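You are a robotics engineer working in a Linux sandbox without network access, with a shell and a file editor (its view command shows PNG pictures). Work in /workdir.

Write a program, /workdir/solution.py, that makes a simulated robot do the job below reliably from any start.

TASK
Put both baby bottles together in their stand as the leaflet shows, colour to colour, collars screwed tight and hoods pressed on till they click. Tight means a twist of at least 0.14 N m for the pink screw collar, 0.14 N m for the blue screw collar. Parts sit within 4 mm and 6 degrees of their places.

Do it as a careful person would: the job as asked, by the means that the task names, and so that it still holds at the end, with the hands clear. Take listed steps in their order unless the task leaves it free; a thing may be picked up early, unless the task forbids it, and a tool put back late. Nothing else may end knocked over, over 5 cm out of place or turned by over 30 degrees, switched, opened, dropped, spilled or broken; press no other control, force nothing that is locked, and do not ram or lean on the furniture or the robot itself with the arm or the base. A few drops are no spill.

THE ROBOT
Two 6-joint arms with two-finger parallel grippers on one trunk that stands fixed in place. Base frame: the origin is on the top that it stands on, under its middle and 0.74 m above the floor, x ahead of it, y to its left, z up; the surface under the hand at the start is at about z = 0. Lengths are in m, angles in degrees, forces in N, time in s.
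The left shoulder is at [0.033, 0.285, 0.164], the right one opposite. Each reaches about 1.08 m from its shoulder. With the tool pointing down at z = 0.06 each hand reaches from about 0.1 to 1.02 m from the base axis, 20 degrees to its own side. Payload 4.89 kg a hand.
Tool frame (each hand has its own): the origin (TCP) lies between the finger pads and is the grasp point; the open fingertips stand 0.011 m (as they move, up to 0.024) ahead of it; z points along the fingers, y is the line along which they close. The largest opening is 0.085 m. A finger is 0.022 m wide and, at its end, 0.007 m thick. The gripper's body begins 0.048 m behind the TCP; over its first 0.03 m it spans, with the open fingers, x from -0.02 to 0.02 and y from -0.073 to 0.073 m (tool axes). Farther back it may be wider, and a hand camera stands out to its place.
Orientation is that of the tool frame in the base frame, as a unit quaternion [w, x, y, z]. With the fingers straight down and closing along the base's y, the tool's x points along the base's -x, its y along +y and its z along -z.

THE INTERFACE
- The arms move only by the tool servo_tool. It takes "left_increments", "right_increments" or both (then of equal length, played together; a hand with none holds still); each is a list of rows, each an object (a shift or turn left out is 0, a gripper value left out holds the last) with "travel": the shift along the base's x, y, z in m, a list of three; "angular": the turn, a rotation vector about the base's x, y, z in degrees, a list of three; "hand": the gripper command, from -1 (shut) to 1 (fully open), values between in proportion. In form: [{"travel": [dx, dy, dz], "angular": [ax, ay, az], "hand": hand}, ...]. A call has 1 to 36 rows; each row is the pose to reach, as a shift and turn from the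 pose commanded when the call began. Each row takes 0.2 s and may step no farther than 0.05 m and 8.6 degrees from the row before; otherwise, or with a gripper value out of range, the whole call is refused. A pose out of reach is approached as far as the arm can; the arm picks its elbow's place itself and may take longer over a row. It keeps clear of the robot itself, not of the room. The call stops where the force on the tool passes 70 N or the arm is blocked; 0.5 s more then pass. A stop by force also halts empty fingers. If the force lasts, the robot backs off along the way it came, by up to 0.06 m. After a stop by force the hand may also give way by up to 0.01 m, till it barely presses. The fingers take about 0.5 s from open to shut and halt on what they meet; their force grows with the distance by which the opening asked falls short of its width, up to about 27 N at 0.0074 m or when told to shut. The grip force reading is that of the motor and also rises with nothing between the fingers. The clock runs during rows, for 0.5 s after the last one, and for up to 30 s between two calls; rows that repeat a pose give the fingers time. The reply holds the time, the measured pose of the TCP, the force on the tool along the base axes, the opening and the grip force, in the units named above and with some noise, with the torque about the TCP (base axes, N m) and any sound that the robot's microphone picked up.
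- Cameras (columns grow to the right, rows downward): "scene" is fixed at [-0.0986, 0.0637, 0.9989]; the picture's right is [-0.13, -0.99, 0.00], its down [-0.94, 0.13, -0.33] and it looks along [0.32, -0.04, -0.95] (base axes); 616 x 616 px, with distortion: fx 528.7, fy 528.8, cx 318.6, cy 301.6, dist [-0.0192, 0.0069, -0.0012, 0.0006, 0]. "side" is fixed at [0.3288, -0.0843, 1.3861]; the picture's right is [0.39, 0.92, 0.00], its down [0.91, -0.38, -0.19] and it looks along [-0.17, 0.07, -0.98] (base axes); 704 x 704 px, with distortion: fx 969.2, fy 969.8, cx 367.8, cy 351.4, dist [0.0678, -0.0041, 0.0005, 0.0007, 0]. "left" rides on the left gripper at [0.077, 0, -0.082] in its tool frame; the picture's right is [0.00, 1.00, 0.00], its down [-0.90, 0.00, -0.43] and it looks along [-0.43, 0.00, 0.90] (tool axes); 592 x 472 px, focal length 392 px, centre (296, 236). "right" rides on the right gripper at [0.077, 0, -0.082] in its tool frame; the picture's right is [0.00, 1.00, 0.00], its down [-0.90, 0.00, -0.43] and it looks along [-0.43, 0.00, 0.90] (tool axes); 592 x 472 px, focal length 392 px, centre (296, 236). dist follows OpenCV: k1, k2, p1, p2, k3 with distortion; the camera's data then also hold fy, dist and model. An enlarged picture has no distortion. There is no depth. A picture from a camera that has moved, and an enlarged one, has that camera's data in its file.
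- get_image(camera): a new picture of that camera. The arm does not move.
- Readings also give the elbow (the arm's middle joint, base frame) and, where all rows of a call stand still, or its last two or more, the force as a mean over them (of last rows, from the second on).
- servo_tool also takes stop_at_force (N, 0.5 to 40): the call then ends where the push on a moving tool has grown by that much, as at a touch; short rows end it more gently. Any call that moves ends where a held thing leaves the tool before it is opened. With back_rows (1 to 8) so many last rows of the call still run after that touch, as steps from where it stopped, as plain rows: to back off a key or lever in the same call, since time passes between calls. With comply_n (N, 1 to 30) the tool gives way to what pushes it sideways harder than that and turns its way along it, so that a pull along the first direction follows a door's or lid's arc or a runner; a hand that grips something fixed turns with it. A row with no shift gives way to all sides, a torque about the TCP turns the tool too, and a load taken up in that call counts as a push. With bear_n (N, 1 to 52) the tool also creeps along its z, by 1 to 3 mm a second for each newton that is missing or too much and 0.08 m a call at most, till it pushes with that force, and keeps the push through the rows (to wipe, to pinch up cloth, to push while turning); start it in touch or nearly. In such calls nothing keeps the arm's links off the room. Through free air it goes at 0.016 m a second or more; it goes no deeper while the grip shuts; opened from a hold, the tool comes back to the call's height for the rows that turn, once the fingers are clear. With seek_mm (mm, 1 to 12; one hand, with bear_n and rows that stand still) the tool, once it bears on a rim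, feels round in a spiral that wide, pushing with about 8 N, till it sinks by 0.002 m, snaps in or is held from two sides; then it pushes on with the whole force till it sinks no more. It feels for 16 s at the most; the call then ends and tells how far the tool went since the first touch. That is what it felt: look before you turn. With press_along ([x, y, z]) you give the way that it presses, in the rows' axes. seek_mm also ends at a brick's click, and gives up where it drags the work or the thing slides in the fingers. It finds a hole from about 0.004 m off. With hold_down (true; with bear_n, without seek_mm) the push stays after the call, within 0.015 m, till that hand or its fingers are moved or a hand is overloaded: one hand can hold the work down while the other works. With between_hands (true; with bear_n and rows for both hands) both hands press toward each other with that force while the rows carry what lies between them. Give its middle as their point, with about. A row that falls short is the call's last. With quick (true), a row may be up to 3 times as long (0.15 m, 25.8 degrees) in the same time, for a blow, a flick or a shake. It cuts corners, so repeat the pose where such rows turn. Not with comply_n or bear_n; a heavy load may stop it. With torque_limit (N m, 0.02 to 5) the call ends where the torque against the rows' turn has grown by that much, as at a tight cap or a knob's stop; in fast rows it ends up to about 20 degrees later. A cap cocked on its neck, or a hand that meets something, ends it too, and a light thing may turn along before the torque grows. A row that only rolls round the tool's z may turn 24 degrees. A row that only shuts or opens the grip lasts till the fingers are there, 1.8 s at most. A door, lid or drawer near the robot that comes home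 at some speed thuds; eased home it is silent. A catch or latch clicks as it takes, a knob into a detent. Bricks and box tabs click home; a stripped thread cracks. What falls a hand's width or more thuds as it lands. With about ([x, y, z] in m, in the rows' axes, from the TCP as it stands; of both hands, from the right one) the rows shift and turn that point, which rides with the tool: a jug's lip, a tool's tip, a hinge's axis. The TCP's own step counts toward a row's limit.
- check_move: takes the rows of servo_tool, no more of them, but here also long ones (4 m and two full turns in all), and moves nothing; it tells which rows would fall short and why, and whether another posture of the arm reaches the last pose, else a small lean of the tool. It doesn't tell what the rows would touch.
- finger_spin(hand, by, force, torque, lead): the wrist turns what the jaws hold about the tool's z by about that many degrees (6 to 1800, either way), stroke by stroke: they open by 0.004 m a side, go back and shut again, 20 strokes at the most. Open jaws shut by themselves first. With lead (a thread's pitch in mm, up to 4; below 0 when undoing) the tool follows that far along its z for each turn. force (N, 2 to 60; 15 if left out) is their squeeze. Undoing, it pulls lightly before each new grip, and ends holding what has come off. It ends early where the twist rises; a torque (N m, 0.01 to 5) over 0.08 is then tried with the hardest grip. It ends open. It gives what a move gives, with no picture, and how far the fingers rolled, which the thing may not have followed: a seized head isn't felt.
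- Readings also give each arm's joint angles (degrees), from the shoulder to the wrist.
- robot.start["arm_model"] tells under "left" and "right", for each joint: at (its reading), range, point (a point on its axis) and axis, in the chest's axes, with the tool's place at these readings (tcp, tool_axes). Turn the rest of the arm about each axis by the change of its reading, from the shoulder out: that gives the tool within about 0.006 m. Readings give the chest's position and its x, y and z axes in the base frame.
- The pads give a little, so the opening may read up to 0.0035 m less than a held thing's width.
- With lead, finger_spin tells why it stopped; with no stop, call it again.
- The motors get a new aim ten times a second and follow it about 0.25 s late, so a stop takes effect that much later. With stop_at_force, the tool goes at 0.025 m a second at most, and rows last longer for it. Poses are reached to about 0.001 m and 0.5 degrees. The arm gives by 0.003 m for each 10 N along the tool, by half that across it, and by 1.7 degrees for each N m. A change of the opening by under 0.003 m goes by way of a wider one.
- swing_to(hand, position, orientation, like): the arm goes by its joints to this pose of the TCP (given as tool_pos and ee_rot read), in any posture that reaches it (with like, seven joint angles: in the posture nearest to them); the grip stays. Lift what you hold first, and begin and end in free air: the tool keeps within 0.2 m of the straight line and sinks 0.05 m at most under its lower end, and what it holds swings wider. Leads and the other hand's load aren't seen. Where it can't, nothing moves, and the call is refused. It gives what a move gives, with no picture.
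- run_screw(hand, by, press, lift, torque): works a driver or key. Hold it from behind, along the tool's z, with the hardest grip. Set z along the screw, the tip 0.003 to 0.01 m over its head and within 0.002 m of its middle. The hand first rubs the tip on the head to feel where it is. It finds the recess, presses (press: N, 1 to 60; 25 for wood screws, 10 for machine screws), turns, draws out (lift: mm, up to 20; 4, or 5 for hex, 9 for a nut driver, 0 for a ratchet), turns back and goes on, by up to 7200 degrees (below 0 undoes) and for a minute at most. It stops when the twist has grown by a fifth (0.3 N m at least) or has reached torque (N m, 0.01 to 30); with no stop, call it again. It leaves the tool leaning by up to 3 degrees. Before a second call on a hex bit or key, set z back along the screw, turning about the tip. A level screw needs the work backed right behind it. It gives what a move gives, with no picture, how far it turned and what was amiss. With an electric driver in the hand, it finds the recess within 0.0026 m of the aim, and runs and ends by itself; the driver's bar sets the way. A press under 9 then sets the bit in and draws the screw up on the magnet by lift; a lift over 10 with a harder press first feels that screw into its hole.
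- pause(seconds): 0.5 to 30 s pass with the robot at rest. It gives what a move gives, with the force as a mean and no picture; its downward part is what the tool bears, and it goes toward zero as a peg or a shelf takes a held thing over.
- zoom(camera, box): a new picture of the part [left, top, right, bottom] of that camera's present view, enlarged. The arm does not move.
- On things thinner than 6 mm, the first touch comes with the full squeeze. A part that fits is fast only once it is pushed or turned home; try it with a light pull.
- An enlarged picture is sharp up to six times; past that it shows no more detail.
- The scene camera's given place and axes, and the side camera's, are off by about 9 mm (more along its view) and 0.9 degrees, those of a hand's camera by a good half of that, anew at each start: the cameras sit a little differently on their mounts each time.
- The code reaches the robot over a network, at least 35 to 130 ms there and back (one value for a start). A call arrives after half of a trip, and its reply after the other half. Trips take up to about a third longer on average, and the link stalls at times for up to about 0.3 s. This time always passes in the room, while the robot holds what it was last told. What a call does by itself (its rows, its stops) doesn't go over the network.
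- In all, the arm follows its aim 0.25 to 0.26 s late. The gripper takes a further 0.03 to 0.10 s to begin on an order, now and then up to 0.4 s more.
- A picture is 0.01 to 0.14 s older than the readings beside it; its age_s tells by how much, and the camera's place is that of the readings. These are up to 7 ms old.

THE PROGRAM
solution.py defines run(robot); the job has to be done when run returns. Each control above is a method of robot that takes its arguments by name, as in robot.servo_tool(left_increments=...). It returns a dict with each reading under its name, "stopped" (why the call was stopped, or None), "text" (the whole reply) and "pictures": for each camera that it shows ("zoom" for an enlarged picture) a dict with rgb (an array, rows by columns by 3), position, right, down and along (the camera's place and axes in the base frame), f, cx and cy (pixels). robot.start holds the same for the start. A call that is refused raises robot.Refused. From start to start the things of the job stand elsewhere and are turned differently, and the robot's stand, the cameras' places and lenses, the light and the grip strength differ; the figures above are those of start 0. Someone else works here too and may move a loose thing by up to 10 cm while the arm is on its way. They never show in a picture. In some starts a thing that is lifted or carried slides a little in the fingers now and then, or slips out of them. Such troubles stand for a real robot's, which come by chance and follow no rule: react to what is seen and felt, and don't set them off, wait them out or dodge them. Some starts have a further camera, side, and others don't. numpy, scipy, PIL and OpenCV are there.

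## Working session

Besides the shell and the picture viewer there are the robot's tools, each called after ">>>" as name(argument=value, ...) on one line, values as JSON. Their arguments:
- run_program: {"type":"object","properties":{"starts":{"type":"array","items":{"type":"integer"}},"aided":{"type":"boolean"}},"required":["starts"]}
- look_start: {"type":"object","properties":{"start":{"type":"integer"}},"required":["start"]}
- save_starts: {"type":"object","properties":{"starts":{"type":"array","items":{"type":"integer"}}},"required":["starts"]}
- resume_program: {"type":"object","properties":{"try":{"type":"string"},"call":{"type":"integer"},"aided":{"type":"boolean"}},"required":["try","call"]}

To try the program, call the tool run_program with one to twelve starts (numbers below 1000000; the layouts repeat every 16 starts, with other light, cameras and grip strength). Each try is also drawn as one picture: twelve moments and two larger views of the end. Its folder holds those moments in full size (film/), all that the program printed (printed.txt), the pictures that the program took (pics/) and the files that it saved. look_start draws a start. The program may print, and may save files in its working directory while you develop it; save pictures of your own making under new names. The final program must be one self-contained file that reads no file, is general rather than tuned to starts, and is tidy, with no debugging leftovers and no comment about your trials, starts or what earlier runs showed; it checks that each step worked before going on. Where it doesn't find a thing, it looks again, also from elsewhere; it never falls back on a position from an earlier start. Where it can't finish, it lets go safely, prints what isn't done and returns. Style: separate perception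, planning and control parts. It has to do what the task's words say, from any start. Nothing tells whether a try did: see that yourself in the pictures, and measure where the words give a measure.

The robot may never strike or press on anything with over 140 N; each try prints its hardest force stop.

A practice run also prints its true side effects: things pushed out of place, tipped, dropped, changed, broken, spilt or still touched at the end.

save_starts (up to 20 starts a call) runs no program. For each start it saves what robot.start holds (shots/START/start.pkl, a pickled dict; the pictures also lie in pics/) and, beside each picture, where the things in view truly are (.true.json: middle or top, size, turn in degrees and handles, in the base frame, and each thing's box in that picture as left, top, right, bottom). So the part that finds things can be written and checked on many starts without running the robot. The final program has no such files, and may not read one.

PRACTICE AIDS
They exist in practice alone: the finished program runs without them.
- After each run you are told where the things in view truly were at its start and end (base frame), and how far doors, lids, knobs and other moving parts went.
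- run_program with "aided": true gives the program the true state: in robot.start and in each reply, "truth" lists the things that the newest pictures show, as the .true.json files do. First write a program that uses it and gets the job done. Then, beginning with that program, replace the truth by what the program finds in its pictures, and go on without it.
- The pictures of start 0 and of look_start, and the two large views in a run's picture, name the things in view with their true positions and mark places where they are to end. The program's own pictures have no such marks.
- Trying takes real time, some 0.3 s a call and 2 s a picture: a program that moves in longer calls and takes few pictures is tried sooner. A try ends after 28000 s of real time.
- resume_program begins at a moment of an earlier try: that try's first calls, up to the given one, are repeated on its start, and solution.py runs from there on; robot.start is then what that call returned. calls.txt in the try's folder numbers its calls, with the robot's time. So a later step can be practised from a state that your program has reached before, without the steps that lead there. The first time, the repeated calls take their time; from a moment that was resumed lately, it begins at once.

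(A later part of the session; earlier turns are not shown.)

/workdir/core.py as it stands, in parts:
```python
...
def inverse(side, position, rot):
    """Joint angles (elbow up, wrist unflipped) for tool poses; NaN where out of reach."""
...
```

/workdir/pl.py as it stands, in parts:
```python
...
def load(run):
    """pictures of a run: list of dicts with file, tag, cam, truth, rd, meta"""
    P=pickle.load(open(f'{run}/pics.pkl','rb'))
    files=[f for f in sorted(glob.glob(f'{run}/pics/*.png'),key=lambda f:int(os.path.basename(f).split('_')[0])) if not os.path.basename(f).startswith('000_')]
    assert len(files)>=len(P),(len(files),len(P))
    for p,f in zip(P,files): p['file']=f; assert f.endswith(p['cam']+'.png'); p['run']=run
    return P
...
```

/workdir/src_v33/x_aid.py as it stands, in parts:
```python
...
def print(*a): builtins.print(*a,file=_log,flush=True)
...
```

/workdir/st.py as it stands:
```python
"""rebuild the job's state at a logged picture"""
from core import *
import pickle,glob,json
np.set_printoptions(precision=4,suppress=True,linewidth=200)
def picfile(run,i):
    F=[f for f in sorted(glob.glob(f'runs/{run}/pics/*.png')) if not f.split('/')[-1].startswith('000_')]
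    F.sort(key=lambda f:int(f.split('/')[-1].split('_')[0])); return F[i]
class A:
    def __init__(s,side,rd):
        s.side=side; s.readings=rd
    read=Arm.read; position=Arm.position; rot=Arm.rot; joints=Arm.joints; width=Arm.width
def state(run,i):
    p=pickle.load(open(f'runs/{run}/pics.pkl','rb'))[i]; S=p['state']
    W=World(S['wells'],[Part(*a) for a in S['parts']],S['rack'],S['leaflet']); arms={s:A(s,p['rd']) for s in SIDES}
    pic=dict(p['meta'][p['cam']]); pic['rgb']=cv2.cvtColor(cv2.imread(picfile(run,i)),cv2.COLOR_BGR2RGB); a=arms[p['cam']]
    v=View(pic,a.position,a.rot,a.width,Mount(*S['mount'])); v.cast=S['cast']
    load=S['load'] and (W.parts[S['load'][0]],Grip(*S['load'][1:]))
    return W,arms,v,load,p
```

>>> run_program(starts=[87,88,89,90,91,92,93,94,95,96,97,98])

```text
start 87: the program ran to its end; ended at 721 s after 395 calls; force stops 0; side effects: none; picture: runs/033_start87/film.png
truly, at the start (base frame, m): bottle stand middle [0.153, -0.065, 0.018], turned -64.0 degrees; pink baby bottle middle [0.212, -0.239, 0.061], turned -118.0 degrees; green vent tube middle [0.228, 0.338, 0.058], turned -79.0 degrees; bottle teat middle [-0.008, 0.267, 0.024], turned -89.0 degrees; blue baby bottle middle [0.235, 0.142, 0.061], turned -68.0 degrees; green vent tube middle [0.243, 0.263, 0.058], turned -79.0 degrees; bottle teat middle [0.074, 0.208, 0.024], turned -68.0 degrees; pink screw collar middle [-0.007, 0.177, 0.013], turned -115.0 degrees; pink bottle hood middle [0.07, -0.242, 0.026], turned -110.0 degrees; blue screw collar middle [-0.006, -0.132, 0.013], turned -103.0 degrees; blue bottle hood middle [0.229, -0.366, 0.026], turned -112.0 degrees; leaflet middle [0.405, -0.076, 0.133], turned -90.0 degrees
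truly, at the end (base frame, m): bottle stand middle [0.153, -0.065, 0.018], turned -64.0 degrees; pink baby bottle middle [0.129, -0.013, 0.071], turned 82.0 degrees; green vent tube middle [0.179, -0.116, 0.106], turned -57.0 degrees; blue baby bottle middle [0.179, -0.117, 0.071], turned -64.0 degrees; green vent tube middle [0.129, -0.013, 0.106], turned -91.0 degrees; bottle teat middle [0.129, -0.013, 0.158], turned -60.0 degrees; pink screw collar middle [0.129, -0.013, 0.132], turned -55.0 degrees; pink bottle hood middle [0.129, -0.013, 0.166], turned -139.0 degrees; blue screw collar middle [0.179, -0.117, 0.132], turned -97.0 degrees; blue bottle hood middle [0.179, -0.117, 0.166], turned -152.0 degrees; draining rack middle [0.235, 0.3, 0.039], turned -79.0 degrees; leaflet middle [0.405, -0.076, 0.133], turned -90.0 degrees

start 88: the program ran to its end; ended at 730 s after 388 calls; force stops 0; side effects: none; picture: runs/033_start88/film.png
truly, at the start (base frame, m): bottle stand middle [0.201, -0.061, 0.018], turned -90.0 degrees; pink baby bottle middle [0.266, -0.248, 0.061], turned -95.0 degrees; green vent tube middle [0.276, 0.181, 0.058], turned -70.0 degrees; bottle teat middle [-0.016, 0.268, 0.024], turned -66.0 degrees; blue baby bottle middle [0.098, 0.079, 0.061], turned -111.0 degrees; green vent tube middle [0.302, 0.11, 0.058], turned -70.0 degrees; bottle teat middle [0.164, 0.303, 0.024], turned -76.0 degrees; pink screw collar middle [0.118, 0.17, 0.013], turned -95.0 degrees; pink bottle hood middle [0.156, -0.316, 0.026], turned -89.0 degrees; blue screw collar middle [0.019, -0.262, 0.013], turned -84.0 degrees; blue bottle hood middle [0.387, -0.249, 0.026], turned -90.0 degrees; leaflet middle [0.482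, 0.055, 0.133], turned -84.0 degrees; draining rack middle [0.289, 0.145, 0.039], turned -70.0 degrees
truly, at the end (base frame, m): bottle stand middle [0.201, -0.061, 0.018], turned -90.0 degrees; pink baby bottle middle [0.2, -0.004, 0.071], turned -37.0 degrees; green vent tube middle [0.202, -0.119, 0.106], turned -121.0 degrees; bottle teat middle [0.201, -0.119, 0.158], turned 18.0 degrees; blue baby bottle middle [0.202, -0.119, 0.071], turned -93.0 degrees; green vent tube middle [0.2, -0.004, 0.106], turned -95.0 degrees; bottle teat middle [0.2, -0.004, 0.158], turned 119.0 degrees; pink screw collar middle [0.2, -0.004, 0.132], turned -106.0 degrees; pink bottle hood middle [0.2, -0.004, 0.165], turned 101.0 degrees; blue screw collar middle [0.202, -0.119, 0.132], turned 46.0 degrees; blue bottle hood middle [0.202, -0.119, 0.166], turned -57.0 degrees; draining rack middle [0.289, 0.145, 0.039], turned -70.0 degrees; leaflet middle [0.482, 0.055, 0.133], turned -84.0 degrees

start 89: the program ran to its end; ended at 722 s after 383 calls; force stops 0; side effects: none; picture: runs/033_start89/film.png
truly, at the start (base frame, m): bottle stand middle [0.121, 0.024, 0.018], turned -91.0 degrees; pink baby bottle middle [0.268, -0.138, 0.061], turned -66.0 degrees; green vent tube middle [0.239, 0.263, 0.058], turned -76.0 degrees; bottle teat middle [0.045, 0.2, 0.024], turned -80.0 degrees; blue baby bottle middle [0.141, 0.196, 0.061], turned -57.0 degrees; green vent tube middle [0.258, 0.19, 0.058], turned -76.0 degrees; bottle teat middle [0.027, 0.27, 0.024], turned -103.0 degrees; pink screw collar middle [-0.054, 0.103, 0.013], turned -121.0 degrees; pink bottle hood middle [0.176, -0.193, 0.026], turned -79.0 degrees; blue screw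 collar middle [-0.025, -0.128, 0.013], turned -70.0 degrees; blue bottle hood middle [0.34, -0.279, 0.026], turned -74.0 degrees; leaflet middle [0.448, 0.052, 0.133], turned -88.0 degrees; draining rack middle [0.249, 0.227, 0.039], turned -76.0 degrees
truly, at the end (base frame, m): bottle stand middle [0.119, 0.023, 0.018], turned -92.0 degrees; pink baby bottle middle [0.121, 0.081, 0.071], turned -27.0 degrees; green vent tube middle [0.117, -0.035, 0.106], turned -106.0 degrees; bottle teat middle [0.121, 0.08, 0.158], turned -53.0 degrees; blue baby bottle middle [0.117, -0.035, 0.071], turned -125.0 degrees; green vent tube middle [0.121, 0.08, 0.106], turned -118.0 degrees; bottle teat middle [0.116, -0.035, 0.158], turned -24.0 degrees; pink screw collar middle [0.121, 0.081, 0.132], turned -174.0 degrees; pink bottle hood middle [0.121, 0.081, 0.165], turned 161.0 degrees; blue screw collar middle [0.117, -0.035, 0.132], turned 34.0 degrees; blue bottle hood middle [0.117, -0.035, 0.166], turned -14.0 degrees; draining rack middle [0.249, 0.227, 0.039], turned -76.0 degrees

start 90: the program ran to its end; ended at 762 s after 406 calls; force stops 0; side effects: none; picture: runs/033_start90/film.png
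truly, at the start (base frame, m): bottle stand middle [0.14, -0.061, 0.018], turned -108.0 degrees; pink baby bottle middle [0.337, -0.156, 0.061], turned -91.0 degrees; green vent tube middle [0.306, 0.274, 0.058], turned -110.0 degrees; bottle teat middle [0.017, 0.224, 0.024], turned -69.0 degrees; blue baby bottle middle [0.279, 0.06, 0.061], turned -54.0 degrees; green vent tube middle [0.28, 0.203, 0.058], turned -110.0 degrees; bottle teat middle [0.149, 0.214, 0.024], turned -116.0 degrees; pink screw collar middle [0.158, 0.116, 0.013], turned -124.0 degrees; pink bottle hood middle [0.158, -0.237, 0.026], turned -77.0 degrees; blue screw collar middle [0.004, -0.248, 0.013], turned -103.0 degrees; blue bottle hood middle [0.247, -0.396, 0.026], turned -84.0 degrees; leaflet middle [0.491, -0.032, 0.133], turned -91.0 degrees; draining rack middle [0.293, 0.238, 0.039], turned -110.0 degrees
truly, at the end (base frame, m): bottle stand middle [0.14, -0.062, 0.018], turned -108.0 degrees; pink baby bottle middle [0.158, -0.007, 0.071], turned -90.0 degrees; green vent tube middle [0.121, -0.117, 0.106], turned -177.0 degrees; bottle teat middle [0.121, -0.117, 0.158], turned 158.0 degrees; blue baby bottle middle [0.122, -0.117, 0.071], turned -106.0 degrees; green vent tube middle [0.158, -0.007, 0.106], turned -153.0 degrees; bottle teat middle [0.159, -0.007, 0.158], turned -110.0 degrees; pink screw collar middle [0.158, -0.007, 0.132], turned -67.0 degrees; pink bottle hood middle [0.158, -0.007, 0.166], turned -87.0 degrees; blue screw collar middle [0.122, -0.117, 0.132], turned -176.0 degrees; blue bottle hood middle [0.122, -0.117, 0.166], turned -65.0 degrees; draining rack middle [0.293, 0.238, 0.039], turned -110.0 degrees

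start 91: the program ran to its end; ended at 991 s after 474 calls; force stops 0; side effects: none; picture: runs/033_start91/film.png
truly, at the start (base frame, m): bottle stand middle [0.175, -0.023, 0.018], turned -68.0 degrees; pink baby bottle middle [0.245, -0.248, 0.061], turned -86.0 degrees; green vent tube middle [0.362, 0.25, 0.058], turned -111.0 degrees; bottle teat middle [0.064, 0.265, 0.024], turned -61.0 degrees; blue baby bottle middle [0.205, 0.175, 0.061], turned -123.0 degrees; green vent tube middle [0.335, 0.179, 0.058], turned -111.0 degrees; bottle teat middle [0.238, 0.276, 0.024], turned -70.0 degrees; pink screw collar middle [0.025, 0.169, 0.013], turned -87.0 degrees; pink bottle hood middle [0.17, -0.363, 0.026], turned -87.0 degrees; blue screw collar middle [0.113, -0.24, 0.013], turned -114.0 degrees; blue bottle hood middle [0.245, -0.336, 0.026], turned -92.0 degrees; leaflet middle [0.412, -0.133, 0.133], turned -92.0 degrees; draining rack middle [0.349, 0.215, 0.039], turned -111.0 degrees
truly, at the end (base frame, m): bottle stand middle [0.174, -0.023, 0.018], turned -68.0 degrees; pink baby bottle middle [0.152, 0.03, 0.071], turned -96.0 degrees; green vent tube middle [0.197, -0.077, 0.106], turned -169.0 degrees; bottle teat middle [0.153, 0.03, 0.158], turned -2.0 degrees; blue baby bottle middle [0.196, -0.077, 0.071], turned -117.0 degrees; green vent tube middle [0.152, 0.03, 0.106], turned -151.0 degrees; bottle teat middle [0.196, -0.077, 0.158], turned -103.0 degrees; pink screw collar middle [0.152, 0.03, 0.132], turned -74.0 degrees; pink bottle hood middle [0.152, 0.03, 0.165], turned 132.0 degrees; blue screw collar middle [0.196, -0.077, 0.132], turned -130.0 degrees; blue bottle hood middle [0.196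, -0.077, 0.166], turned -132.0 degrees; draining rack middle [0.349, 0.215, 0.039], turned -111.0 degrees; leaflet middle [0.412, -0.133, 0.133], turned -92.0 degrees

start 92: the program ran to its end; ended at 661 s after 369 calls; force stops 0; side effects: none; picture: runs/033_start92/film.png
truly, at the start (base frame, m): bottle stand middle [0.152, -0.009, 0.018], turned -115.0 degrees; pink baby bottle middle [0.304, -0.224, 0.061], turned -103.0 degrees; green vent tube middle [0.283, 0.292, 0.058], turned -86.0 degrees; bottle teat middle [0.07, 0.3, 0.024], turned -109.0 degrees; blue baby bottle middle [0.151, 0.186, 0.061], turned -111.0 degrees; green vent tube middle [0.289, 0.216, 0.058], turned -86.0 degrees; bottle teat middle [0.148, 0.302, 0.024], turned -91.0 degrees; pink screw collar middle [-0.011, 0.154, 0.013], turned -94.0 degrees; pink bottle hood middle [0.186, -0.246, 0.026], turned -94.0 degrees; blue screw collar middle [0.076, -0.254, 0.013], turned -69.0 degrees; blue bottle hood middle [0.324, -0.322, 0.026], turned -57.0 degrees; leaflet middle [0.46, 0.059, 0.133], turned -95.0 degrees; draining rack middle [0.286, 0.254, 0.039], turned -86.0 degrees
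truly, at the end (base frame, m): bottle stand middle [0.153, -0.009, 0.018], turned -115.0 degrees; pink baby bottle middle [0.179, 0.044, 0.071], turned -94.0 degrees; green vent tube middle [0.129, -0.06, 0.106], turned -158.0 degrees; bottle teat middle [0.129, -0.06, 0.158], turned 96.0 degrees; blue baby bottle middle [0.128, -0.06, 0.071], turned -115.0 degrees; green vent tube middle [0.18, 0.045, 0.106], turned -118.0 degrees; bottle teat middle [0.18, 0.045, 0.158], turned 97.0 degrees; pink screw collar middle [0.179, 0.044, 0.132], turned -107.0 degrees; pink bottle hood middle [0.179, 0.044, 0.166], turned -84.0 degrees; blue screw collar middle [0.128, -0.06, 0.132], turned 99.0 degrees; blue bottle hood middle [0.128, -0.06, 0.166], turned 13.0 degrees; draining rack middle [0.286, 0.254, 0.039], turned -86.0 degrees; leaflet middle [0.46, 0.059, 0.133], turned -95.0 degrees

start 93: the program ran to its end; ended at 632 s after 340 calls; force stops 0; side effects: none; picture: runs/033_start93/film.png
truly, at the start (base frame, m): bottle stand middle [0.17, -0.027, 0.018], turned -69.0 degrees; pink baby bottle middle [0.258, -0.242, 0.061], turned -87.0 degrees; green vent tube middle [0.288, 0.22, 0.058], turned -108.0 degrees; bottle teat middle [0.073, 0.178, 0.024], turned -100.0 degrees; blue baby bottle middle [0.156, 0.173, 0.061], turned -97.0 degrees; green vent tube middle [0.265, 0.147, 0.058], turned -108.0 degrees; bottle teat middle [0.115, 0.296, 0.024], turned -58.0 degrees; pink screw collar middle [-0.003, 0.159, 0.013], turned -91.0 degrees; pink bottle hood middle [0.147, -0.2, 0.026], turned -118.0 degrees; blue screw collar middle [0.014, -0.209, 0.013], turned -126.0 degrees; blue bottle hood middle [0.183, -0.365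, 0.026], turned -74.0 degrees; leaflet middle [0.426, -0.156, 0.133], turned -96.0 degrees; draining rack middle [0.277, 0.184, 0.039], turned -108.0 degrees
truly, at the end (base frame, m): bottle stand middle [0.169, -0.027, 0.018], turned -69.0 degrees; pink baby bottle middle [0.149, 0.026, 0.071], turned -68.0 degrees; green vent tube middle [0.189, -0.081, 0.106], turned -138.0 degrees; bottle teat middle [0.148, 0.027, 0.158], turned -151.0 degrees; blue baby bottle middle [0.189, -0.081, 0.071], turned -116.0 degrees; green vent tube middle [0.149, 0.026, 0.106], turned -136.0 degrees; bottle teat middle [0.189, -0.081, 0.158], turned 144.0 degrees; pink screw collar middle [0.149, 0.026, 0.132], turned -71.0 degrees; pink bottle hood middle [0.147, -0.2, 0.026], turned -118.0 degrees; blue screw collar middle [0.189, -0.081, 0.132], turned -150.0 degrees; blue bottle hood middle [0.183, -0.365, 0.026], turned -74.0 degrees; draining rack middle [0.277, 0.184, 0.039], turned -108.0 degrees
Stopped: the right arm was stopped on its way: stopped in row 1 (right hand): the arm was blocked (forearm on the robot's body); the commanded pose is now the measured one. Not done: put the hood in its place on the pink side; put the hood in its place on the blue side, and the steps after that.
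The hands could not be cleared: the right arm was stopped on its way: stopped in row 1 (right hand): the arm was blocked (forearm on the robot's body); the commanded pose is now the measured one.

start 94: the program ran to its end; ended at 673 s after 367 calls; force stops 0; side effects: none; picture: runs/033_start94/film.png
truly, at the start (base frame, m): bottle stand middle [0.189, -0.008, 0.018], turned -67.0 degrees; pink baby bottle middle [0.272, -0.205, 0.061], turned -127.0 degrees; green vent tube middle [0.268, 0.283, 0.058], turned -96.0 degrees; bottle teat middle [0.024, 0.238, 0.024], turned -95.0 degrees; blue baby bottle middle [0.132, 0.178, 0.061], turned -90.0 degrees; green vent tube middle [0.26, 0.207, 0.058], turned -96.0 degrees; bottle teat middle [0.175, 0.265, 0.024], turned -96.0 degrees; pink screw collar middle [0.001, 0.126, 0.013], turned -63.0 degrees; pink bottle hood middle [0.175, -0.339, 0.026], turned -72.0 degrees; blue screw collar middle [0.068, -0.24, 0.013], turned -69.0 degrees; blue bottle hood middle [0.179, -0.243, 0.026], turned -90.0 degrees; leaflet middle [0.47, -0.126, 0.133], turned -92.0 degrees; draining rack middle [0.264, 0.245, 0.039], turned -96.0 degrees
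truly, at the end (base frame, m): bottle stand middle [0.189, -0.008, 0.018], turned -67.0 degrees; pink baby bottle middle [0.167, 0.045, 0.071], turned -89.0 degrees; green vent tube middle [0.212, -0.061, 0.106], turned -160.0 degrees; bottle teat middle [0.212, -0.062, 0.158], turned -70.0 degrees; blue baby bottle middle [0.212, -0.062, 0.071], turned -114.0 degrees; green vent tube middle [0.168, 0.045, 0.106], turned -127.0 degrees; bottle teat middle [0.168, 0.045, 0.158], turned 63.0 degrees; pink screw collar middle [0.167, 0.045, 0.132], turned -55.0 degrees; pink bottle hood middle [0.167, 0.045, 0.166], turned 128.0 degrees; blue screw collar middle [0.212, -0.062, 0.132], turned -102.0 degrees; blue bottle hood middle [0.212, -0.062, 0.166], turned -149.0 degrees; leaflet middle [0.47, -0.126, 0.133], turned -92.0 degrees; draining rack middle [0.264, 0.245, 0.039], turned -96.0 degrees

start 95: the program ran to its end; ended at 667 s after 367 calls; force stops 0; side effects: none; picture: runs/033_start95/film.png
truly, at the start (base frame, m): bottle stand middle [0.172, -0.002, 0.018], turned -85.0 degrees; pink baby bottle middle [0.225, -0.175, 0.061], turned -119.0 degrees; green vent tube middle [0.247, 0.258, 0.058], turned -82.0 degrees; bottle teat middle [0.056, 0.266, 0.024], turned -101.0 degrees; blue baby bottle middle [0.143, 0.171, 0.061], turned -94.0 degrees; green vent tube middle [0.258, 0.183, 0.058], turned -82.0 degrees; bottle teat middle [0.162, 0.252, 0.024], turned -91.0 degrees; pink screw collar middle [0.036, 0.16, 0.013], turned -119.0 degrees; pink bottle hood middle [0.155, -0.294, 0.026], turned -69.0 degrees; blue screw collar middle [0.106, -0.177, 0.013], turned -125.0 degrees; blue bottle hood middle [0.276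, -0.284, 0.026], turned -116.0 degrees; leaflet middle [0.451, 0.026, 0.133], turned -82.0 degrees; draining rack middle [0.253, 0.221, 0.039], turned -82.0 degrees
truly, at the end (base frame, m): bottle stand middle [0.171, -0.002, 0.018], turned -85.0 degrees; pink baby bottle middle [0.166, 0.056, 0.071], turned -90.0 degrees; green vent tube middle [0.176, -0.059, 0.106], turned -133.0 degrees; bottle teat middle [0.176, -0.059, 0.158], turned -42.0 degrees; blue baby bottle middle [0.176, -0.06, 0.071], turned -114.0 degrees; green vent tube middle [0.166, 0.056, 0.106], turned -114.0 degrees; bottle teat middle [0.165, 0.056, 0.158], turned 37.0 degrees; pink screw collar middle [0.166, 0.056, 0.132], turned -109.0 degrees; pink bottle hood middle [0.166, 0.056, 0.166], turned 131.0 degrees; blue screw collar middle [0.176, -0.06, 0.132], turned -166.0 degrees; blue bottle hood middle [0.176, -0.06, 0.166], turned -48.0 degrees; draining rack middle [0.253, 0.221, 0.039], turned -82.0 degrees

start 96: the program ran to its end; ended at 646 s after 360 calls; force stops 0; side effects: none; picture: runs/033_start96/film.png
truly, at the start (base frame, m): bottle stand middle [0.138, -0.039, 0.018], turned -92.0 degrees; pink baby bottle middle [0.231, -0.214, 0.061], turned -66.0 degrees; green vent tube middle [0.267, 0.249, 0.058], turned -98.0 degrees; bottle teat middle [0.009, 0.212, 0.024], turned -121.0 degrees; blue baby bottle middle [0.259, 0.091, 0.061], turned -78.0 degrees; green vent tube middle [0.256, 0.174, 0.058], turned -98.0 degrees; bottle teat middle [0.085, 0.199, 0.024], turned -88.0 degrees; pink screw collar middle [0.1, 0.121, 0.013], turned -85.0 degrees; pink bottle hood middle [0.113, -0.205, 0.026], turned -116.0 degrees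; blue screw collar middle [0.006, -0.166, 0.013], turned -107.0 degrees; blue bottle hood middle [0.329, -0.222, 0.026], turned -83.0 degrees; leaflet middle [0.439, 0.058, 0.133], turned -84.0 degrees; draining rack middle [0.261, 0.212, 0.039], turned -98.0 degrees
truly, at the end (base frame, m): bottle stand middle [0.138, -0.039, 0.018], turned -93.0 degrees; pink baby bottle middle [0.141, 0.019, 0.071], turned -56.0 degrees; green vent tube middle [0.134, -0.097, 0.106], turned -158.0 degrees; bottle teat middle [0.134, -0.097, 0.158], turned -32.0 degrees; blue baby bottle middle [0.135, -0.098, 0.071], turned -60.0 degrees; green vent tube middle [0.142, 0.019, 0.106], turned -131.0 degrees; bottle teat middle [0.142, 0.019, 0.158], turned -80.0 degrees; pink screw collar middle [0.141, 0.019, 0.132], turned -16.0 degrees; pink bottle hood middle [0.141, 0.019, 0.166], turned -166.0 degrees; blue screw collar middle [0.135, -0.098, 0.132], turned 152.0 degrees; blue bottle hood middle [0.135, -0.098, 0.166], turned -83.0 degrees; draining rack middle [0.261, 0.212, 0.039], turned -98.0 degrees; leaflet middle [0.439, 0.058, 0.133], turned -84.0 degrees

start 97: the program ran to its end; ended at 682 s after 366 calls; force stops 0; side effects: none; picture: runs/033_start97/film.png
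truly, at the start (base frame, m): bottle stand middle [0.158, -0.066, 0.018], turned -119.0 degrees; pink baby bottle middle [0.238, -0.247, 0.061], turned -64.0 degrees; green vent tube middle [0.298, 0.287, 0.058], turned -78.0 degrees; bottle teat middle [0.079, 0.304, 0.024], turned -76.0 degrees; blue baby bottle middle [0.2, 0.15, 0.061], turned -61.0 degrees; green vent tube middle [0.313, 0.212, 0.058], turned -78.0 degrees; bottle teat middle [0.151, 0.278, 0.024], turned -66.0 degrees; pink screw collar middle [0.106, 0.176, 0.013], turned -78.0 degrees; pink bottle hood middle [0.041, -0.246, 0.026], turned -80.0 degrees; blue screw collar middle [0.006, -0.125, 0.013], turned -117.0 degrees; blue bottle hood middle [0.211, -0.372, 0.026], turned -114.0 degrees; leaflet middle [0.438, -0.068, 0.133], turned -79.0 degrees; draining rack middle [0.305, 0.249, 0.039], turned -78.0 degrees
truly, at the end (base frame, m): bottle stand middle [0.158, -0.066, 0.018], turned -120.0 degrees; pink baby bottle middle [0.186, -0.015, 0.071], turned -67.0 degrees; green vent tube middle [0.129, -0.115, 0.106], turned -145.0 degrees; bottle teat middle [0.128, -0.115, 0.158], turned 126.0 degrees; blue baby bottle middle [0.129, -0.115, 0.071], turned -68.0 degrees; green vent tube middle [0.186, -0.015, 0.106], turned -121.0 degrees; bottle teat middle [0.186, -0.015, 0.158], turned -39.0 degrees; pink screw collar middle [0.186, -0.015, 0.132], turned -100.0 degrees; pink bottle hood middle [0.186, -0.015, 0.166], turned -141.0 degrees; blue screw collar middle [0.129, -0.115, 0.132], turned 164.0 degrees; blue bottle hood middle [0.129, -0.115, 0.166], turned 146.0 degrees; draining rack middle [0.305, 0.249, 0.039], turned -78.0 degrees; leaflet middle [0.438, -0.068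, 0.133], turned -79.0 degrees

start 98: the program ran to its end; ended at 700 s after 387 calls; force stops 0; side effects: none; picture: runs/033_start98/film.png
truly, at the start (base frame, m): bottle stand middle [0.157, -0.064, 0.018], turned -82.0 degrees; pink baby bottle middle [0.28, -0.186, 0.061], turned -111.0 degrees; green vent tube middle [0.304, 0.304, 0.058], turned -87.0 degrees; bottle teat middle [0.061, 0.227, 0.024], turned -127.0 degrees; blue baby bottle middle [0.219, 0.139, 0.061], turned -102.0 degrees; green vent tube middle [0.308, 0.228, 0.058], turned -87.0 degrees; bottle teat middle [0.208, 0.26, 0.024], turned -120.0 degrees; pink screw collar middle [0.035, 0.146, 0.013], turned -80.0 degrees; pink bottle hood middle [0.143, -0.233, 0.026], turned -96.0 degrees; blue screw collar middle [0.031, -0.165, 0.013], turned -122.0 degrees; blue bottle hood middle [0.172, -0.317, 0.026], turned -59.0 degrees; leaflet middle [0.453, -0.047, 0.133], turned -92.0 degrees; draining rack middle [0.306, 0.266, 0.039], turned -87.0 degrees
truly, at the end (base frame, m): bottle stand middle [0.156, -0.065, 0.018], turned -81.0 degrees; pink baby bottle middle [0.147, -0.008, 0.071], turned -123.0 degrees; green vent tube middle [0.165, -0.122, 0.106], turned -159.0 degrees; bottle teat middle [0.148, -0.008, 0.158], turned -87.0 degrees; blue baby bottle middle [0.165, -0.123, 0.071], turned -85.0 degrees; green vent tube middle [0.148, -0.008, 0.106], turned -137.0 degrees; bottle teat middle [0.165, -0.122, 0.158], turned -15.0 degrees; pink screw collar middle [0.147, -0.008, 0.132], turned -50.0 degrees; pink bottle hood middle [0.147, -0.008, 0.166], turned -157.0 degrees; blue screw collar middle [0.165, -0.123, 0.132], turned -35.0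 degrees; blue bottle hood middle [0.165, -0.123, 0.166], turned 153.0 degrees; draining rack middle [0.306, 0.266, 0.039], turned -87.0 degrees
```

```bash
cd /workdir; ls runs/033_start93 runs/033_start93/film; tail -75 runs/033_start93/calls.txt | awk '{printf "%s:%s:%s ",$1,$2,substr($4,1,3)}'; echo; ls runs/033_start93/pics/*.png | tail -8
```

```text
runs/033_start93:
calls.txt
film
film.png
pics
printed.txt
solution.py

runs/033_start93/film:
00_0s.png
01_26s.png
02_64s.png
03_96s.png
04_120s.png
05_156s.png
06_206s.png
07_260s.png
08_324s.png
09_404s.png
10_537s.png
11_632s.png
266:491.5:ser 267:493.5:ser 268:495.2:ser 269:496.4:ser 270:500.7:ser 271:501.9:ser 272:503.4:ser 273:505.0:ser 274:509.4:ser 275:510.5:ser 276:512.0:ser 277:513.2:ser 278:517.5:ser 279:518.7:ser 280:520.2:ser 281:521.4:ser 282:525.8:ser 283:526.9:ser 284:528.5:ser 285:530.1:ser 286:534.5:ser 287:535.6:ser 288:537.3:ser 289:538.9:ser 290:542.7:ser 291:543.8:ser 292:545.2:ser 293:546.3:ser 294:551.5:ser 295:552.7:ser 296:553.4:ser 297:555.1:ser 298:556.2:ser 299:557.4:ser 300:558.9:ser 301:559.0:get 302:560.2:ser 303:561.9:ser 304:569.1:ser 305:570.0:ser 306:584.1:ser 307:589.2:ser 308:592.6:ser 309:593.7:ser 310:594.9:ser 311:598.6:ser 312:600.6:ser 313:607.0:ser 314:608.0:ser 315:609.1:ser 316:610.1:ser 317:610.9:ser 318:611.9:ser 319:612.8:ser 320:613.8:ser 321:614.6:ser 322:615.5:ser 323:616.5:ser 324:617.5:ser 325:618.3:ser 326:619.2:ser 327:620.2:ser 328:621.1:ser 329:622.0:ser 330:623.0:ser 331:623.9:ser 332:624.9:ser 333:625.8:ser 334:626.8:ser 335:627.7:ser 336:628.6:ser 337:629.5:ser 338:630.5:ser 339:631.4:ser 340:632.3:ser 
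runs/033_start93/pics/203_right.png
runs/033_start93/pics/210_right.png
runs/033_start93/pics/218_right.png
runs/033_start93/pics/222_right.png
runs/033_start93/pics/285_right.png
runs/033_start93/pics/296_left.png
runs/033_start93/pics/299_left.png
runs/033_start93/pics/344_left.png
```

View /workdir/runs/033_start93/film.png

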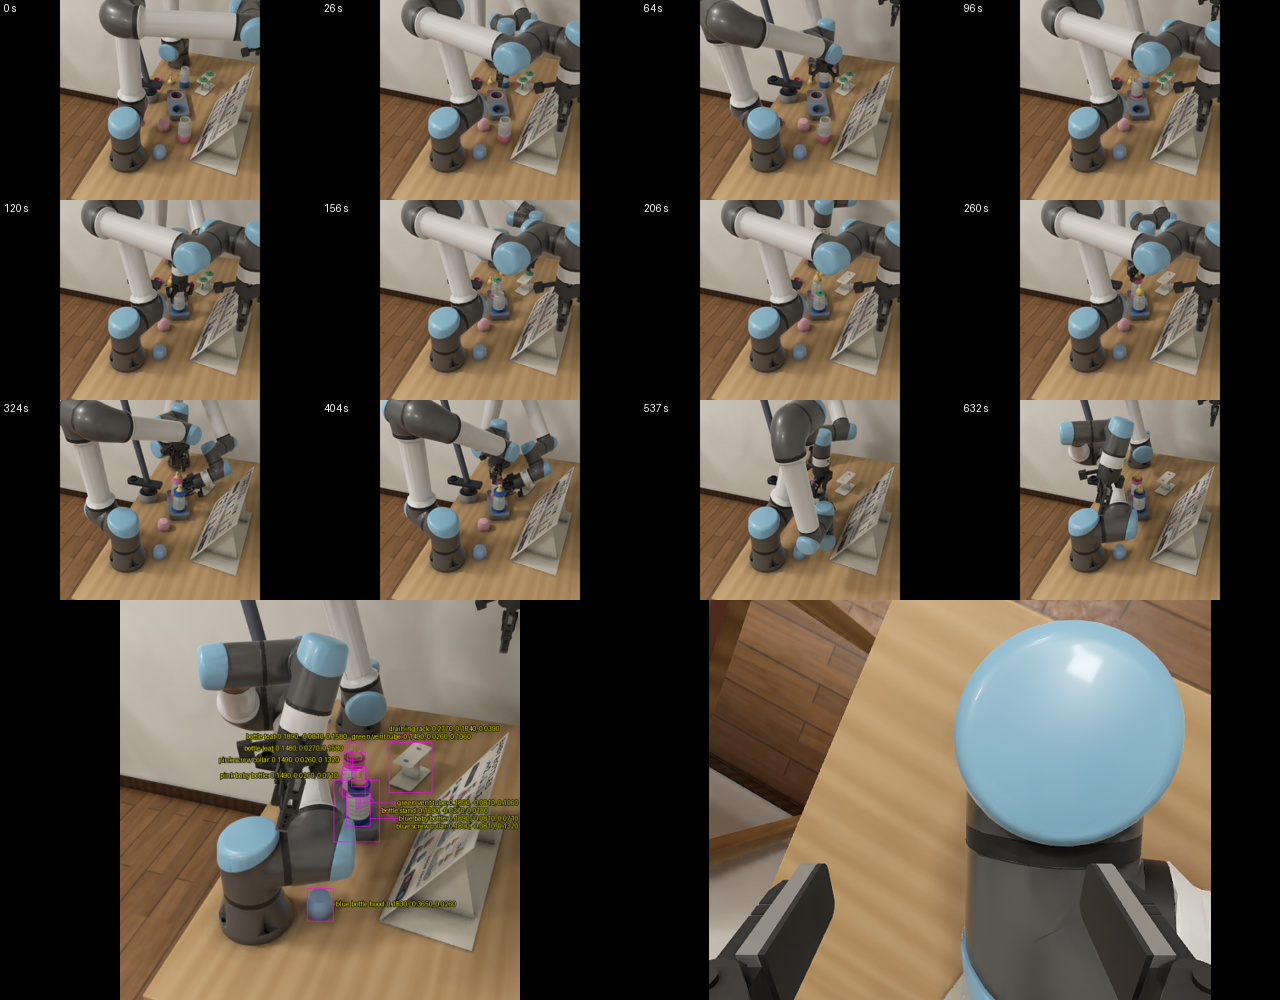

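View /workdir/runs/033_start93/film/11_632s.png

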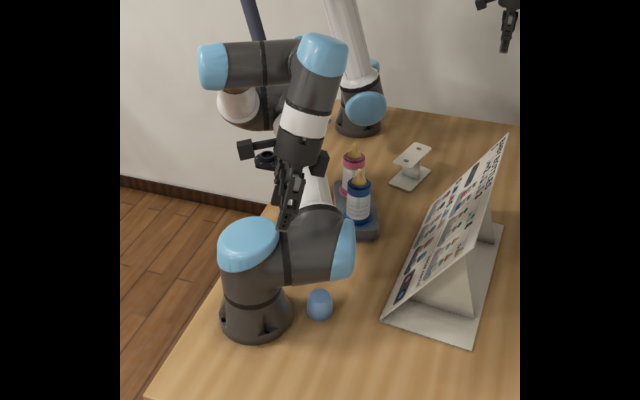

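```bash
cd /workdir; awk '$1>470' runs/029_start77/log.txt | grep -E "TAKE|SCREW|TROUBLE|#" | cut -c1-170; cat > t10.py <<'E'
from st import *
C=pickle.load(open('runs/029_start77/calls.pkl','rb'))
for c in C:
    if 318<=c['n']<=342:
        s=c['side']; print(c['n'],s,c['by'],c['rows'],np.degrees(inverse(s,c['pos'][s],c['rot'])).round(),c['pos'][s].round(3))
E
python3 t10.py; sed -n 316,342p runs/029_start77/calls.txt | awk '{printf "%s:%s:%s ",$1,$2,substr($4,1,3)}'
```

```text
 474.0 SCREW 273 blue right [ 0.191  -0.0842  0.0881] [-0.3418  0.9391 -0.0349] [ -30. -120.] merit 12.6
 613.0 TAKE 329 pink hood [ 147.3 -200.3   25.5] right to pink [149.2  27.2] lean -10 tool 10 merit 16.5
 666.5   # 351 heard: snap
 669.3 TAKE 354 blue hood [ 183.3 -364.7   25.5] right to blue [189.9 -81.4] lean 30 tool 30 merit 12.5
 707.6   # 372 heard: snap
318 left fingers 2 [ 61.   8. 112. 120.  90.  32.] [ 0.189 -0.082  0.144]
319 left roll 36 [ 61.   8. 112. 121.  90.  15.] [ 0.189 -0.08   0.144]
320 left fingers 2 [ 61.   8. 112. 120.  90.  15.] [ 0.189 -0.08   0.144]
321 left roll 1 [ 61.   8. 112. 120.  90.  32.] [ 0.189 -0.081  0.144]
322 left fingers 2 [ 61.   8. 112. 120.  90.  32.] [ 0.189 -0.08   0.144]
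323 left roll 36 [ 61.   8. 112. 120.  90.  31.] [ 0.189 -0.081  0.144]
324 left fingers 2 [ 61.   8. 112. 120.  90.  31.] [ 0.189 -0.081  0.144]
325 left line 5 [ 61.   4. 106. 109.  90.  31.] [ 0.187 -0.079  0.215]
326 left line 2 [ 61.   4. 105. 110.  90.  31.] [ 0.189 -0.082  0.214]
328 right fingers 2 [ -8.  13. 155.  82.  26.   4.] [ 0.19  -0.084  0.088]
329 right line 6 [-21.  13. 153.  78.  41.   2.] [ 0.21  -0.136  0.091]
330 left follow 20 [-20. -15. 105.  91.  90. -20.] [0.466 0.422 0.329]
331 right fingers 2 [-21.  13. 153.  78.  40.   2.] [ 0.21  -0.136  0.091]
332 right follow 24 [   6.  -44.  127.   42.   67. -108.] [ 0.057 -0.189  0.283]
333 right follow 23 [ 35. -26. 145. 109.  91.  -5.] [ 0.159 -0.189  0.102]
335 right line 3 [ 36. -24. 148. 114.  91.  -4.] [ 0.154 -0.192  0.078]
336 right line 2 [ 35. -25. 148. 113.  91.  -5.] [ 0.156 -0.194  0.08 ]
338 right line 15 [ 34. -17. 154. 127.  91.  -5.] [ 0.151 -0.2    0.026]
339 right line 2 [ 35. -17. 154. 128.  91.  -5.] [ 0.147 -0.199  0.025]
340 right fingers 2 [ 35. -17. 154. 128.  91.  -5.] [ 0.147 -0.199  0.025]
341 right line 2 [ 35. -19. 154. 125.  91.  -5.] [ 0.146 -0.199  0.034]
342 right line 2 [ 35. -18. 154. 125.  91.  -5.] [ 0.149 -0.199  0.033]
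316:593.4:ser 317:594.8:ser 318:596.5:ser 319:601.0:ser 320:602.2:ser 321:603.0:ser 322:604.7:ser 323:605.9:ser 324:607.1:ser 325:608.7:ser 326:609.7:ser 327:609.8:get 328:611.2:ser 329:613.0:ser 330:620.0:ser 331:621.0:ser 332:635.0:ser 333:640.2:ser 334:640.3:get 335:641.6:ser 336:642.6:ser 337:642.7:get 338:646.3:ser 339:647.3:ser 340:649.0:ser 341:650.0:ser 342:651.0:ser 
```

```bash
cd /workdir && ls && wc -l src/*.py core.py && cmp core.py solution.py && echo same
```

```text
__pycache__
an_chk.py
arms.py
arms2.py
build.sh
cal.py
core.py
cov.py
cov2.py
cs.py
dev.sh
feas.py
feas2.py
feas3.py
feas4.py
feas5.py
feas6.py
geo.py
last.sh
mkcore.sh
mkres.py
mont.py
off.py
pics
pl.py
prof.py
pv.py
runs
shots
sol_v24.py
sol_v33.py
solution.py
src
src_v24
src_v33
st.py
start0
sub.py
t1.py
t10.py
t2.py
t3.py
t4.py
t5.py
t6.py
t7.py
t8.py
t9.py
tfall.py
th.py
tmar.py
truth.py
ts.py
ts2.py
tst.py
tw.py
unused.py
view
xb.sh
    11 src/a_head.py
   135 src/b2_parts.py
   119 src/b_kin.py
   264 src/c1_fit.py
   343 src/c2_find.py
    34 src/c_aided.py
   438 src/d_plan.py
   123 src/e_ctl.py
   420 src/f_job.py
    26 src/x1.py
    48 src/x10.py
     3 src/x11.py
    17 src/x12.py
    15 src/x13.py
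    47 src/x14.py
    12 src/x15.py
    16 src/x2.py
    24 src/x3.py
    13 src/x4.py
    24 src/x5.py
    14 src/x6.py
    21 src/x7.py
    16 src/x8.py
    12 src/x9.py
    80 src/x_aid.py
    95 src/z_dev.py
  1853 core.py
  4223 total
same
```

```bash
cd /workdir && cat src/a_head.py src/b_kin.py
```

```text
"""Assemble two baby bottles in their stand: bottle, vent tube, teat, screw collar, hood."""
import itertools
from dataclasses import dataclass, field, replace
from functools import partial

import cv2
import numpy as np
from scipy import ndimage
from scipy.optimize import least_squares, linear_sum_assignment
from scipy.spatial.transform import Rotation

# ======================================================================================
# Geometry of the robot
# ======================================================================================
UP = np.array([0.0, 0.0, 1.0])
TOOL_DOWN = np.diag([-1.0, 1.0, -1.0])
SIDES = ("left", "right")
MIRROR = {"left": np.array([1.0, 1.0, 1.0]), "right": np.array([1.0, -1.0, 1.0])}
SHOULDER = np.array([0.06, 0.42, 0.164])
UPPER_ARM, FOREARM, WRIST_ASIDE, WRIST_AHEAD, WRIST_TO_TCP = 0.425, 0.392, 0.134, 0.1, 0.242
JOINT_LOW = np.radians([-165, -90, 8, -60, 15, -170])
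JOINT_HIGH = np.radians([165, 107, 160, 268, 140, 170])
MAX_OPENING = 0.085


def other(side):
    return SIDES[1 - SIDES.index(side)]


def turn(axis, angle):
    """Rotation matrices about one base axis (0, 1 or 2); angle in radians, of any shape."""
    angle = np.asarray(angle, float)
    i, j = (axis + 1) % 3, (axis + 2) % 3
    m = np.zeros(angle.shape + (3, 3))
    m[..., axis, axis] = 1
    m[..., i, i] = m[..., j, j] = np.cos(angle)
    m[..., j, i] = np.sin(angle)
    m[..., i, j] = -np.sin(angle)
    return m


def tool_rotation(yaw, lean=0.0):
    """Tool pointing down, turned by yaw; a positive lean tips the wrist away from its camera."""
    return turn(2, yaw) @ turn(1, lean) @ TOOL_DOWN


def rotation_vector(matrix):
    return Rotation.from_matrix(matrix).as_rotvec()


def forward(side, q):
    """Places of an arm's joints and its tool pose for joint angles q (..., 6)."""
    q = np.asarray(q, float)
    pan = turn(2, -q[..., 0])
    ahead, aside = pan[..., :, 0], pan[..., :, 1]

    def link(angle):
        return np.sin(angle)[..., None] * ahead + np.cos(angle)[..., None] * UP

    pitch = q[..., 1] + q[..., 2] - q[..., 3]
    rot = pan @ turn(1, pitch) @ turn(0, q[..., 4] - np.pi / 2) @ turn(2, q[..., 5]) @ TOOL_DOWN
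    elbow = SHOULDER + UPPER_ARM * link(q[..., 1])
    wrist = elbow + FOREARM * link(q[..., 1] + q[..., 2])
    bend = wrist - WRIST_ASIDE * aside
    hand = bend + WRIST_AHEAD * link(pitch + np.pi / 2)
    m = MIRROR[side]
    places = dict(shoulder=SHOULDER + 0 * aside, aside=aside, elbow=elbow, wrist=wrist, bend=bend,
                  hand=hand, tcp=hand + WRIST_TO_TCP * rot[..., :, 2])
    places = {name: value * m for name, value in places.items()}
    places["rot"] = rot * np.outer(m, m)
    return places


def inverse(side, position, rot):
    """Joint angles (elbow up, wrist unflipped) for tool poses; NaN where out of reach."""
    m = MIRROR[side]
    rot = rot * np.outer(m, m)
    hand = position * m - WRIST_TO_TCP * rot[..., :, 2] - SHOULDER
    with np.errstate(invalid="ignore"):
        radius = np.hypot(hand[..., 0], hand[..., 1])
        pan = -np.arctan2(hand[..., 1], hand[..., 0]) - np.arcsin(WRIST_ASIDE / radius)
        local = turn(2, pan) @ rot @ TOOL_DOWN
        pitch = np.arctan2(local[..., 0, 2], local[..., 2, 2])
        roll = -np.arcsin(np.clip(local[..., 1, 2], -1, 1))
        spin = np.arctan2(local[..., 1, 0], local[..., 1, 1])
        out = np.sqrt(radius ** 2 - WRIST_ASIDE ** 2) - WRIST_AHEAD * np.cos(pitch)
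        high = hand[..., 2] + WRIST_AHEAD * np.sin(pitch)
        elbow = np.arccos((out ** 2 + high ** 2 - UPPER_ARM ** 2 - FOREARM ** 2) / (2 * UPPER_ARM * FOREARM))
        lift = np.arctan2(out, high) - np.arctan2(FOREARM * np.sin(elbow), UPPER_ARM + FOREARM * np.cos(elbow))
        q = np.stack([pan, lift, elbow, lift + elbow - pitch, roll + np.pi / 2, spin], -1)
        within = np.all((q >= JOINT_LOW) & (q <= JOINT_HIGH), -1)
    return np.where(within[..., None], q, np.nan)


def arm_capsules(places):
    """The arm as capsules (start, end, radius); the first four are its base and upper arm."""
    s, a, e, w, b, h = (places[k] for k in ("shoulder", "aside", "elbow", "wrist", "bend", "hand"))
    z = places["rot"][..., :, 2]
    return [(s - 0.17 * UP, s, 0.066),
            (s, s - 0.158 * a, 0.063),
            (s - 0.138 * a, e - 0.138 * a, 0.054),
            (e - 0.158 * a, e - 0.015 * a, 0.062),
            (e - 0.007 * a, w - 0.007 * a, 0.043),
            (w + 0.015 * a, b, 0.044),
            (b - 0.25 * (h - b), h, 0.044),
            (h - 0.025 * z, h + 0.14 * z, 0.041)]


def finger_reach(opening):
    """How far the fingertips stand ahead of the TCP at this opening."""
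    return 0.024 - 0.013 * (opening / MAX_OPENING) ** 2.5


def gripper_spheres(opening):
    """Rows of x, y, z, radius in the tool frame that cover fingers, linkage and camera."""
    half, tip = opening / 2, finger_reach(opening)
    knuckle = 0.045 + 0.2 * opening
    spheres = [(0.0, 0.0, -0.075, 0.033), (0.06, 0.0, -0.105, 0.012), (0.089, 0.0, -0.098, 0.021),
               (-0.042, 0.0, -0.085, 0.019), (-0.042, 0.0, -0.11, 0.019)]
    for sy, sx in itertools.product((-1, 1), repeat=2):
        spheres += [(0.006 * sx, sy * (half + 0.004), tip - 0.005, 0.0055),
                    (0.005 * sx, sy * (half + 0.006), tip - 0.017, 0.008),
                    (0.005 * sx, sy * (half + 0.007), tip - 0.031, 0.009),
                    (0.007 * sx, sy * (half + 0.02), tip - 0.047, 0.012),
                    (0.007 * sx, sy * (half + 0.02 + knuckle) / 2, tip - 0.066, 0.014),
                    (0.007 * sx, sy * knuckle, -0.07, 0.014),
                    (0.007 * sx, sy * 0.03, -0.07, 0.016)]
    return np.array(spheres)
```

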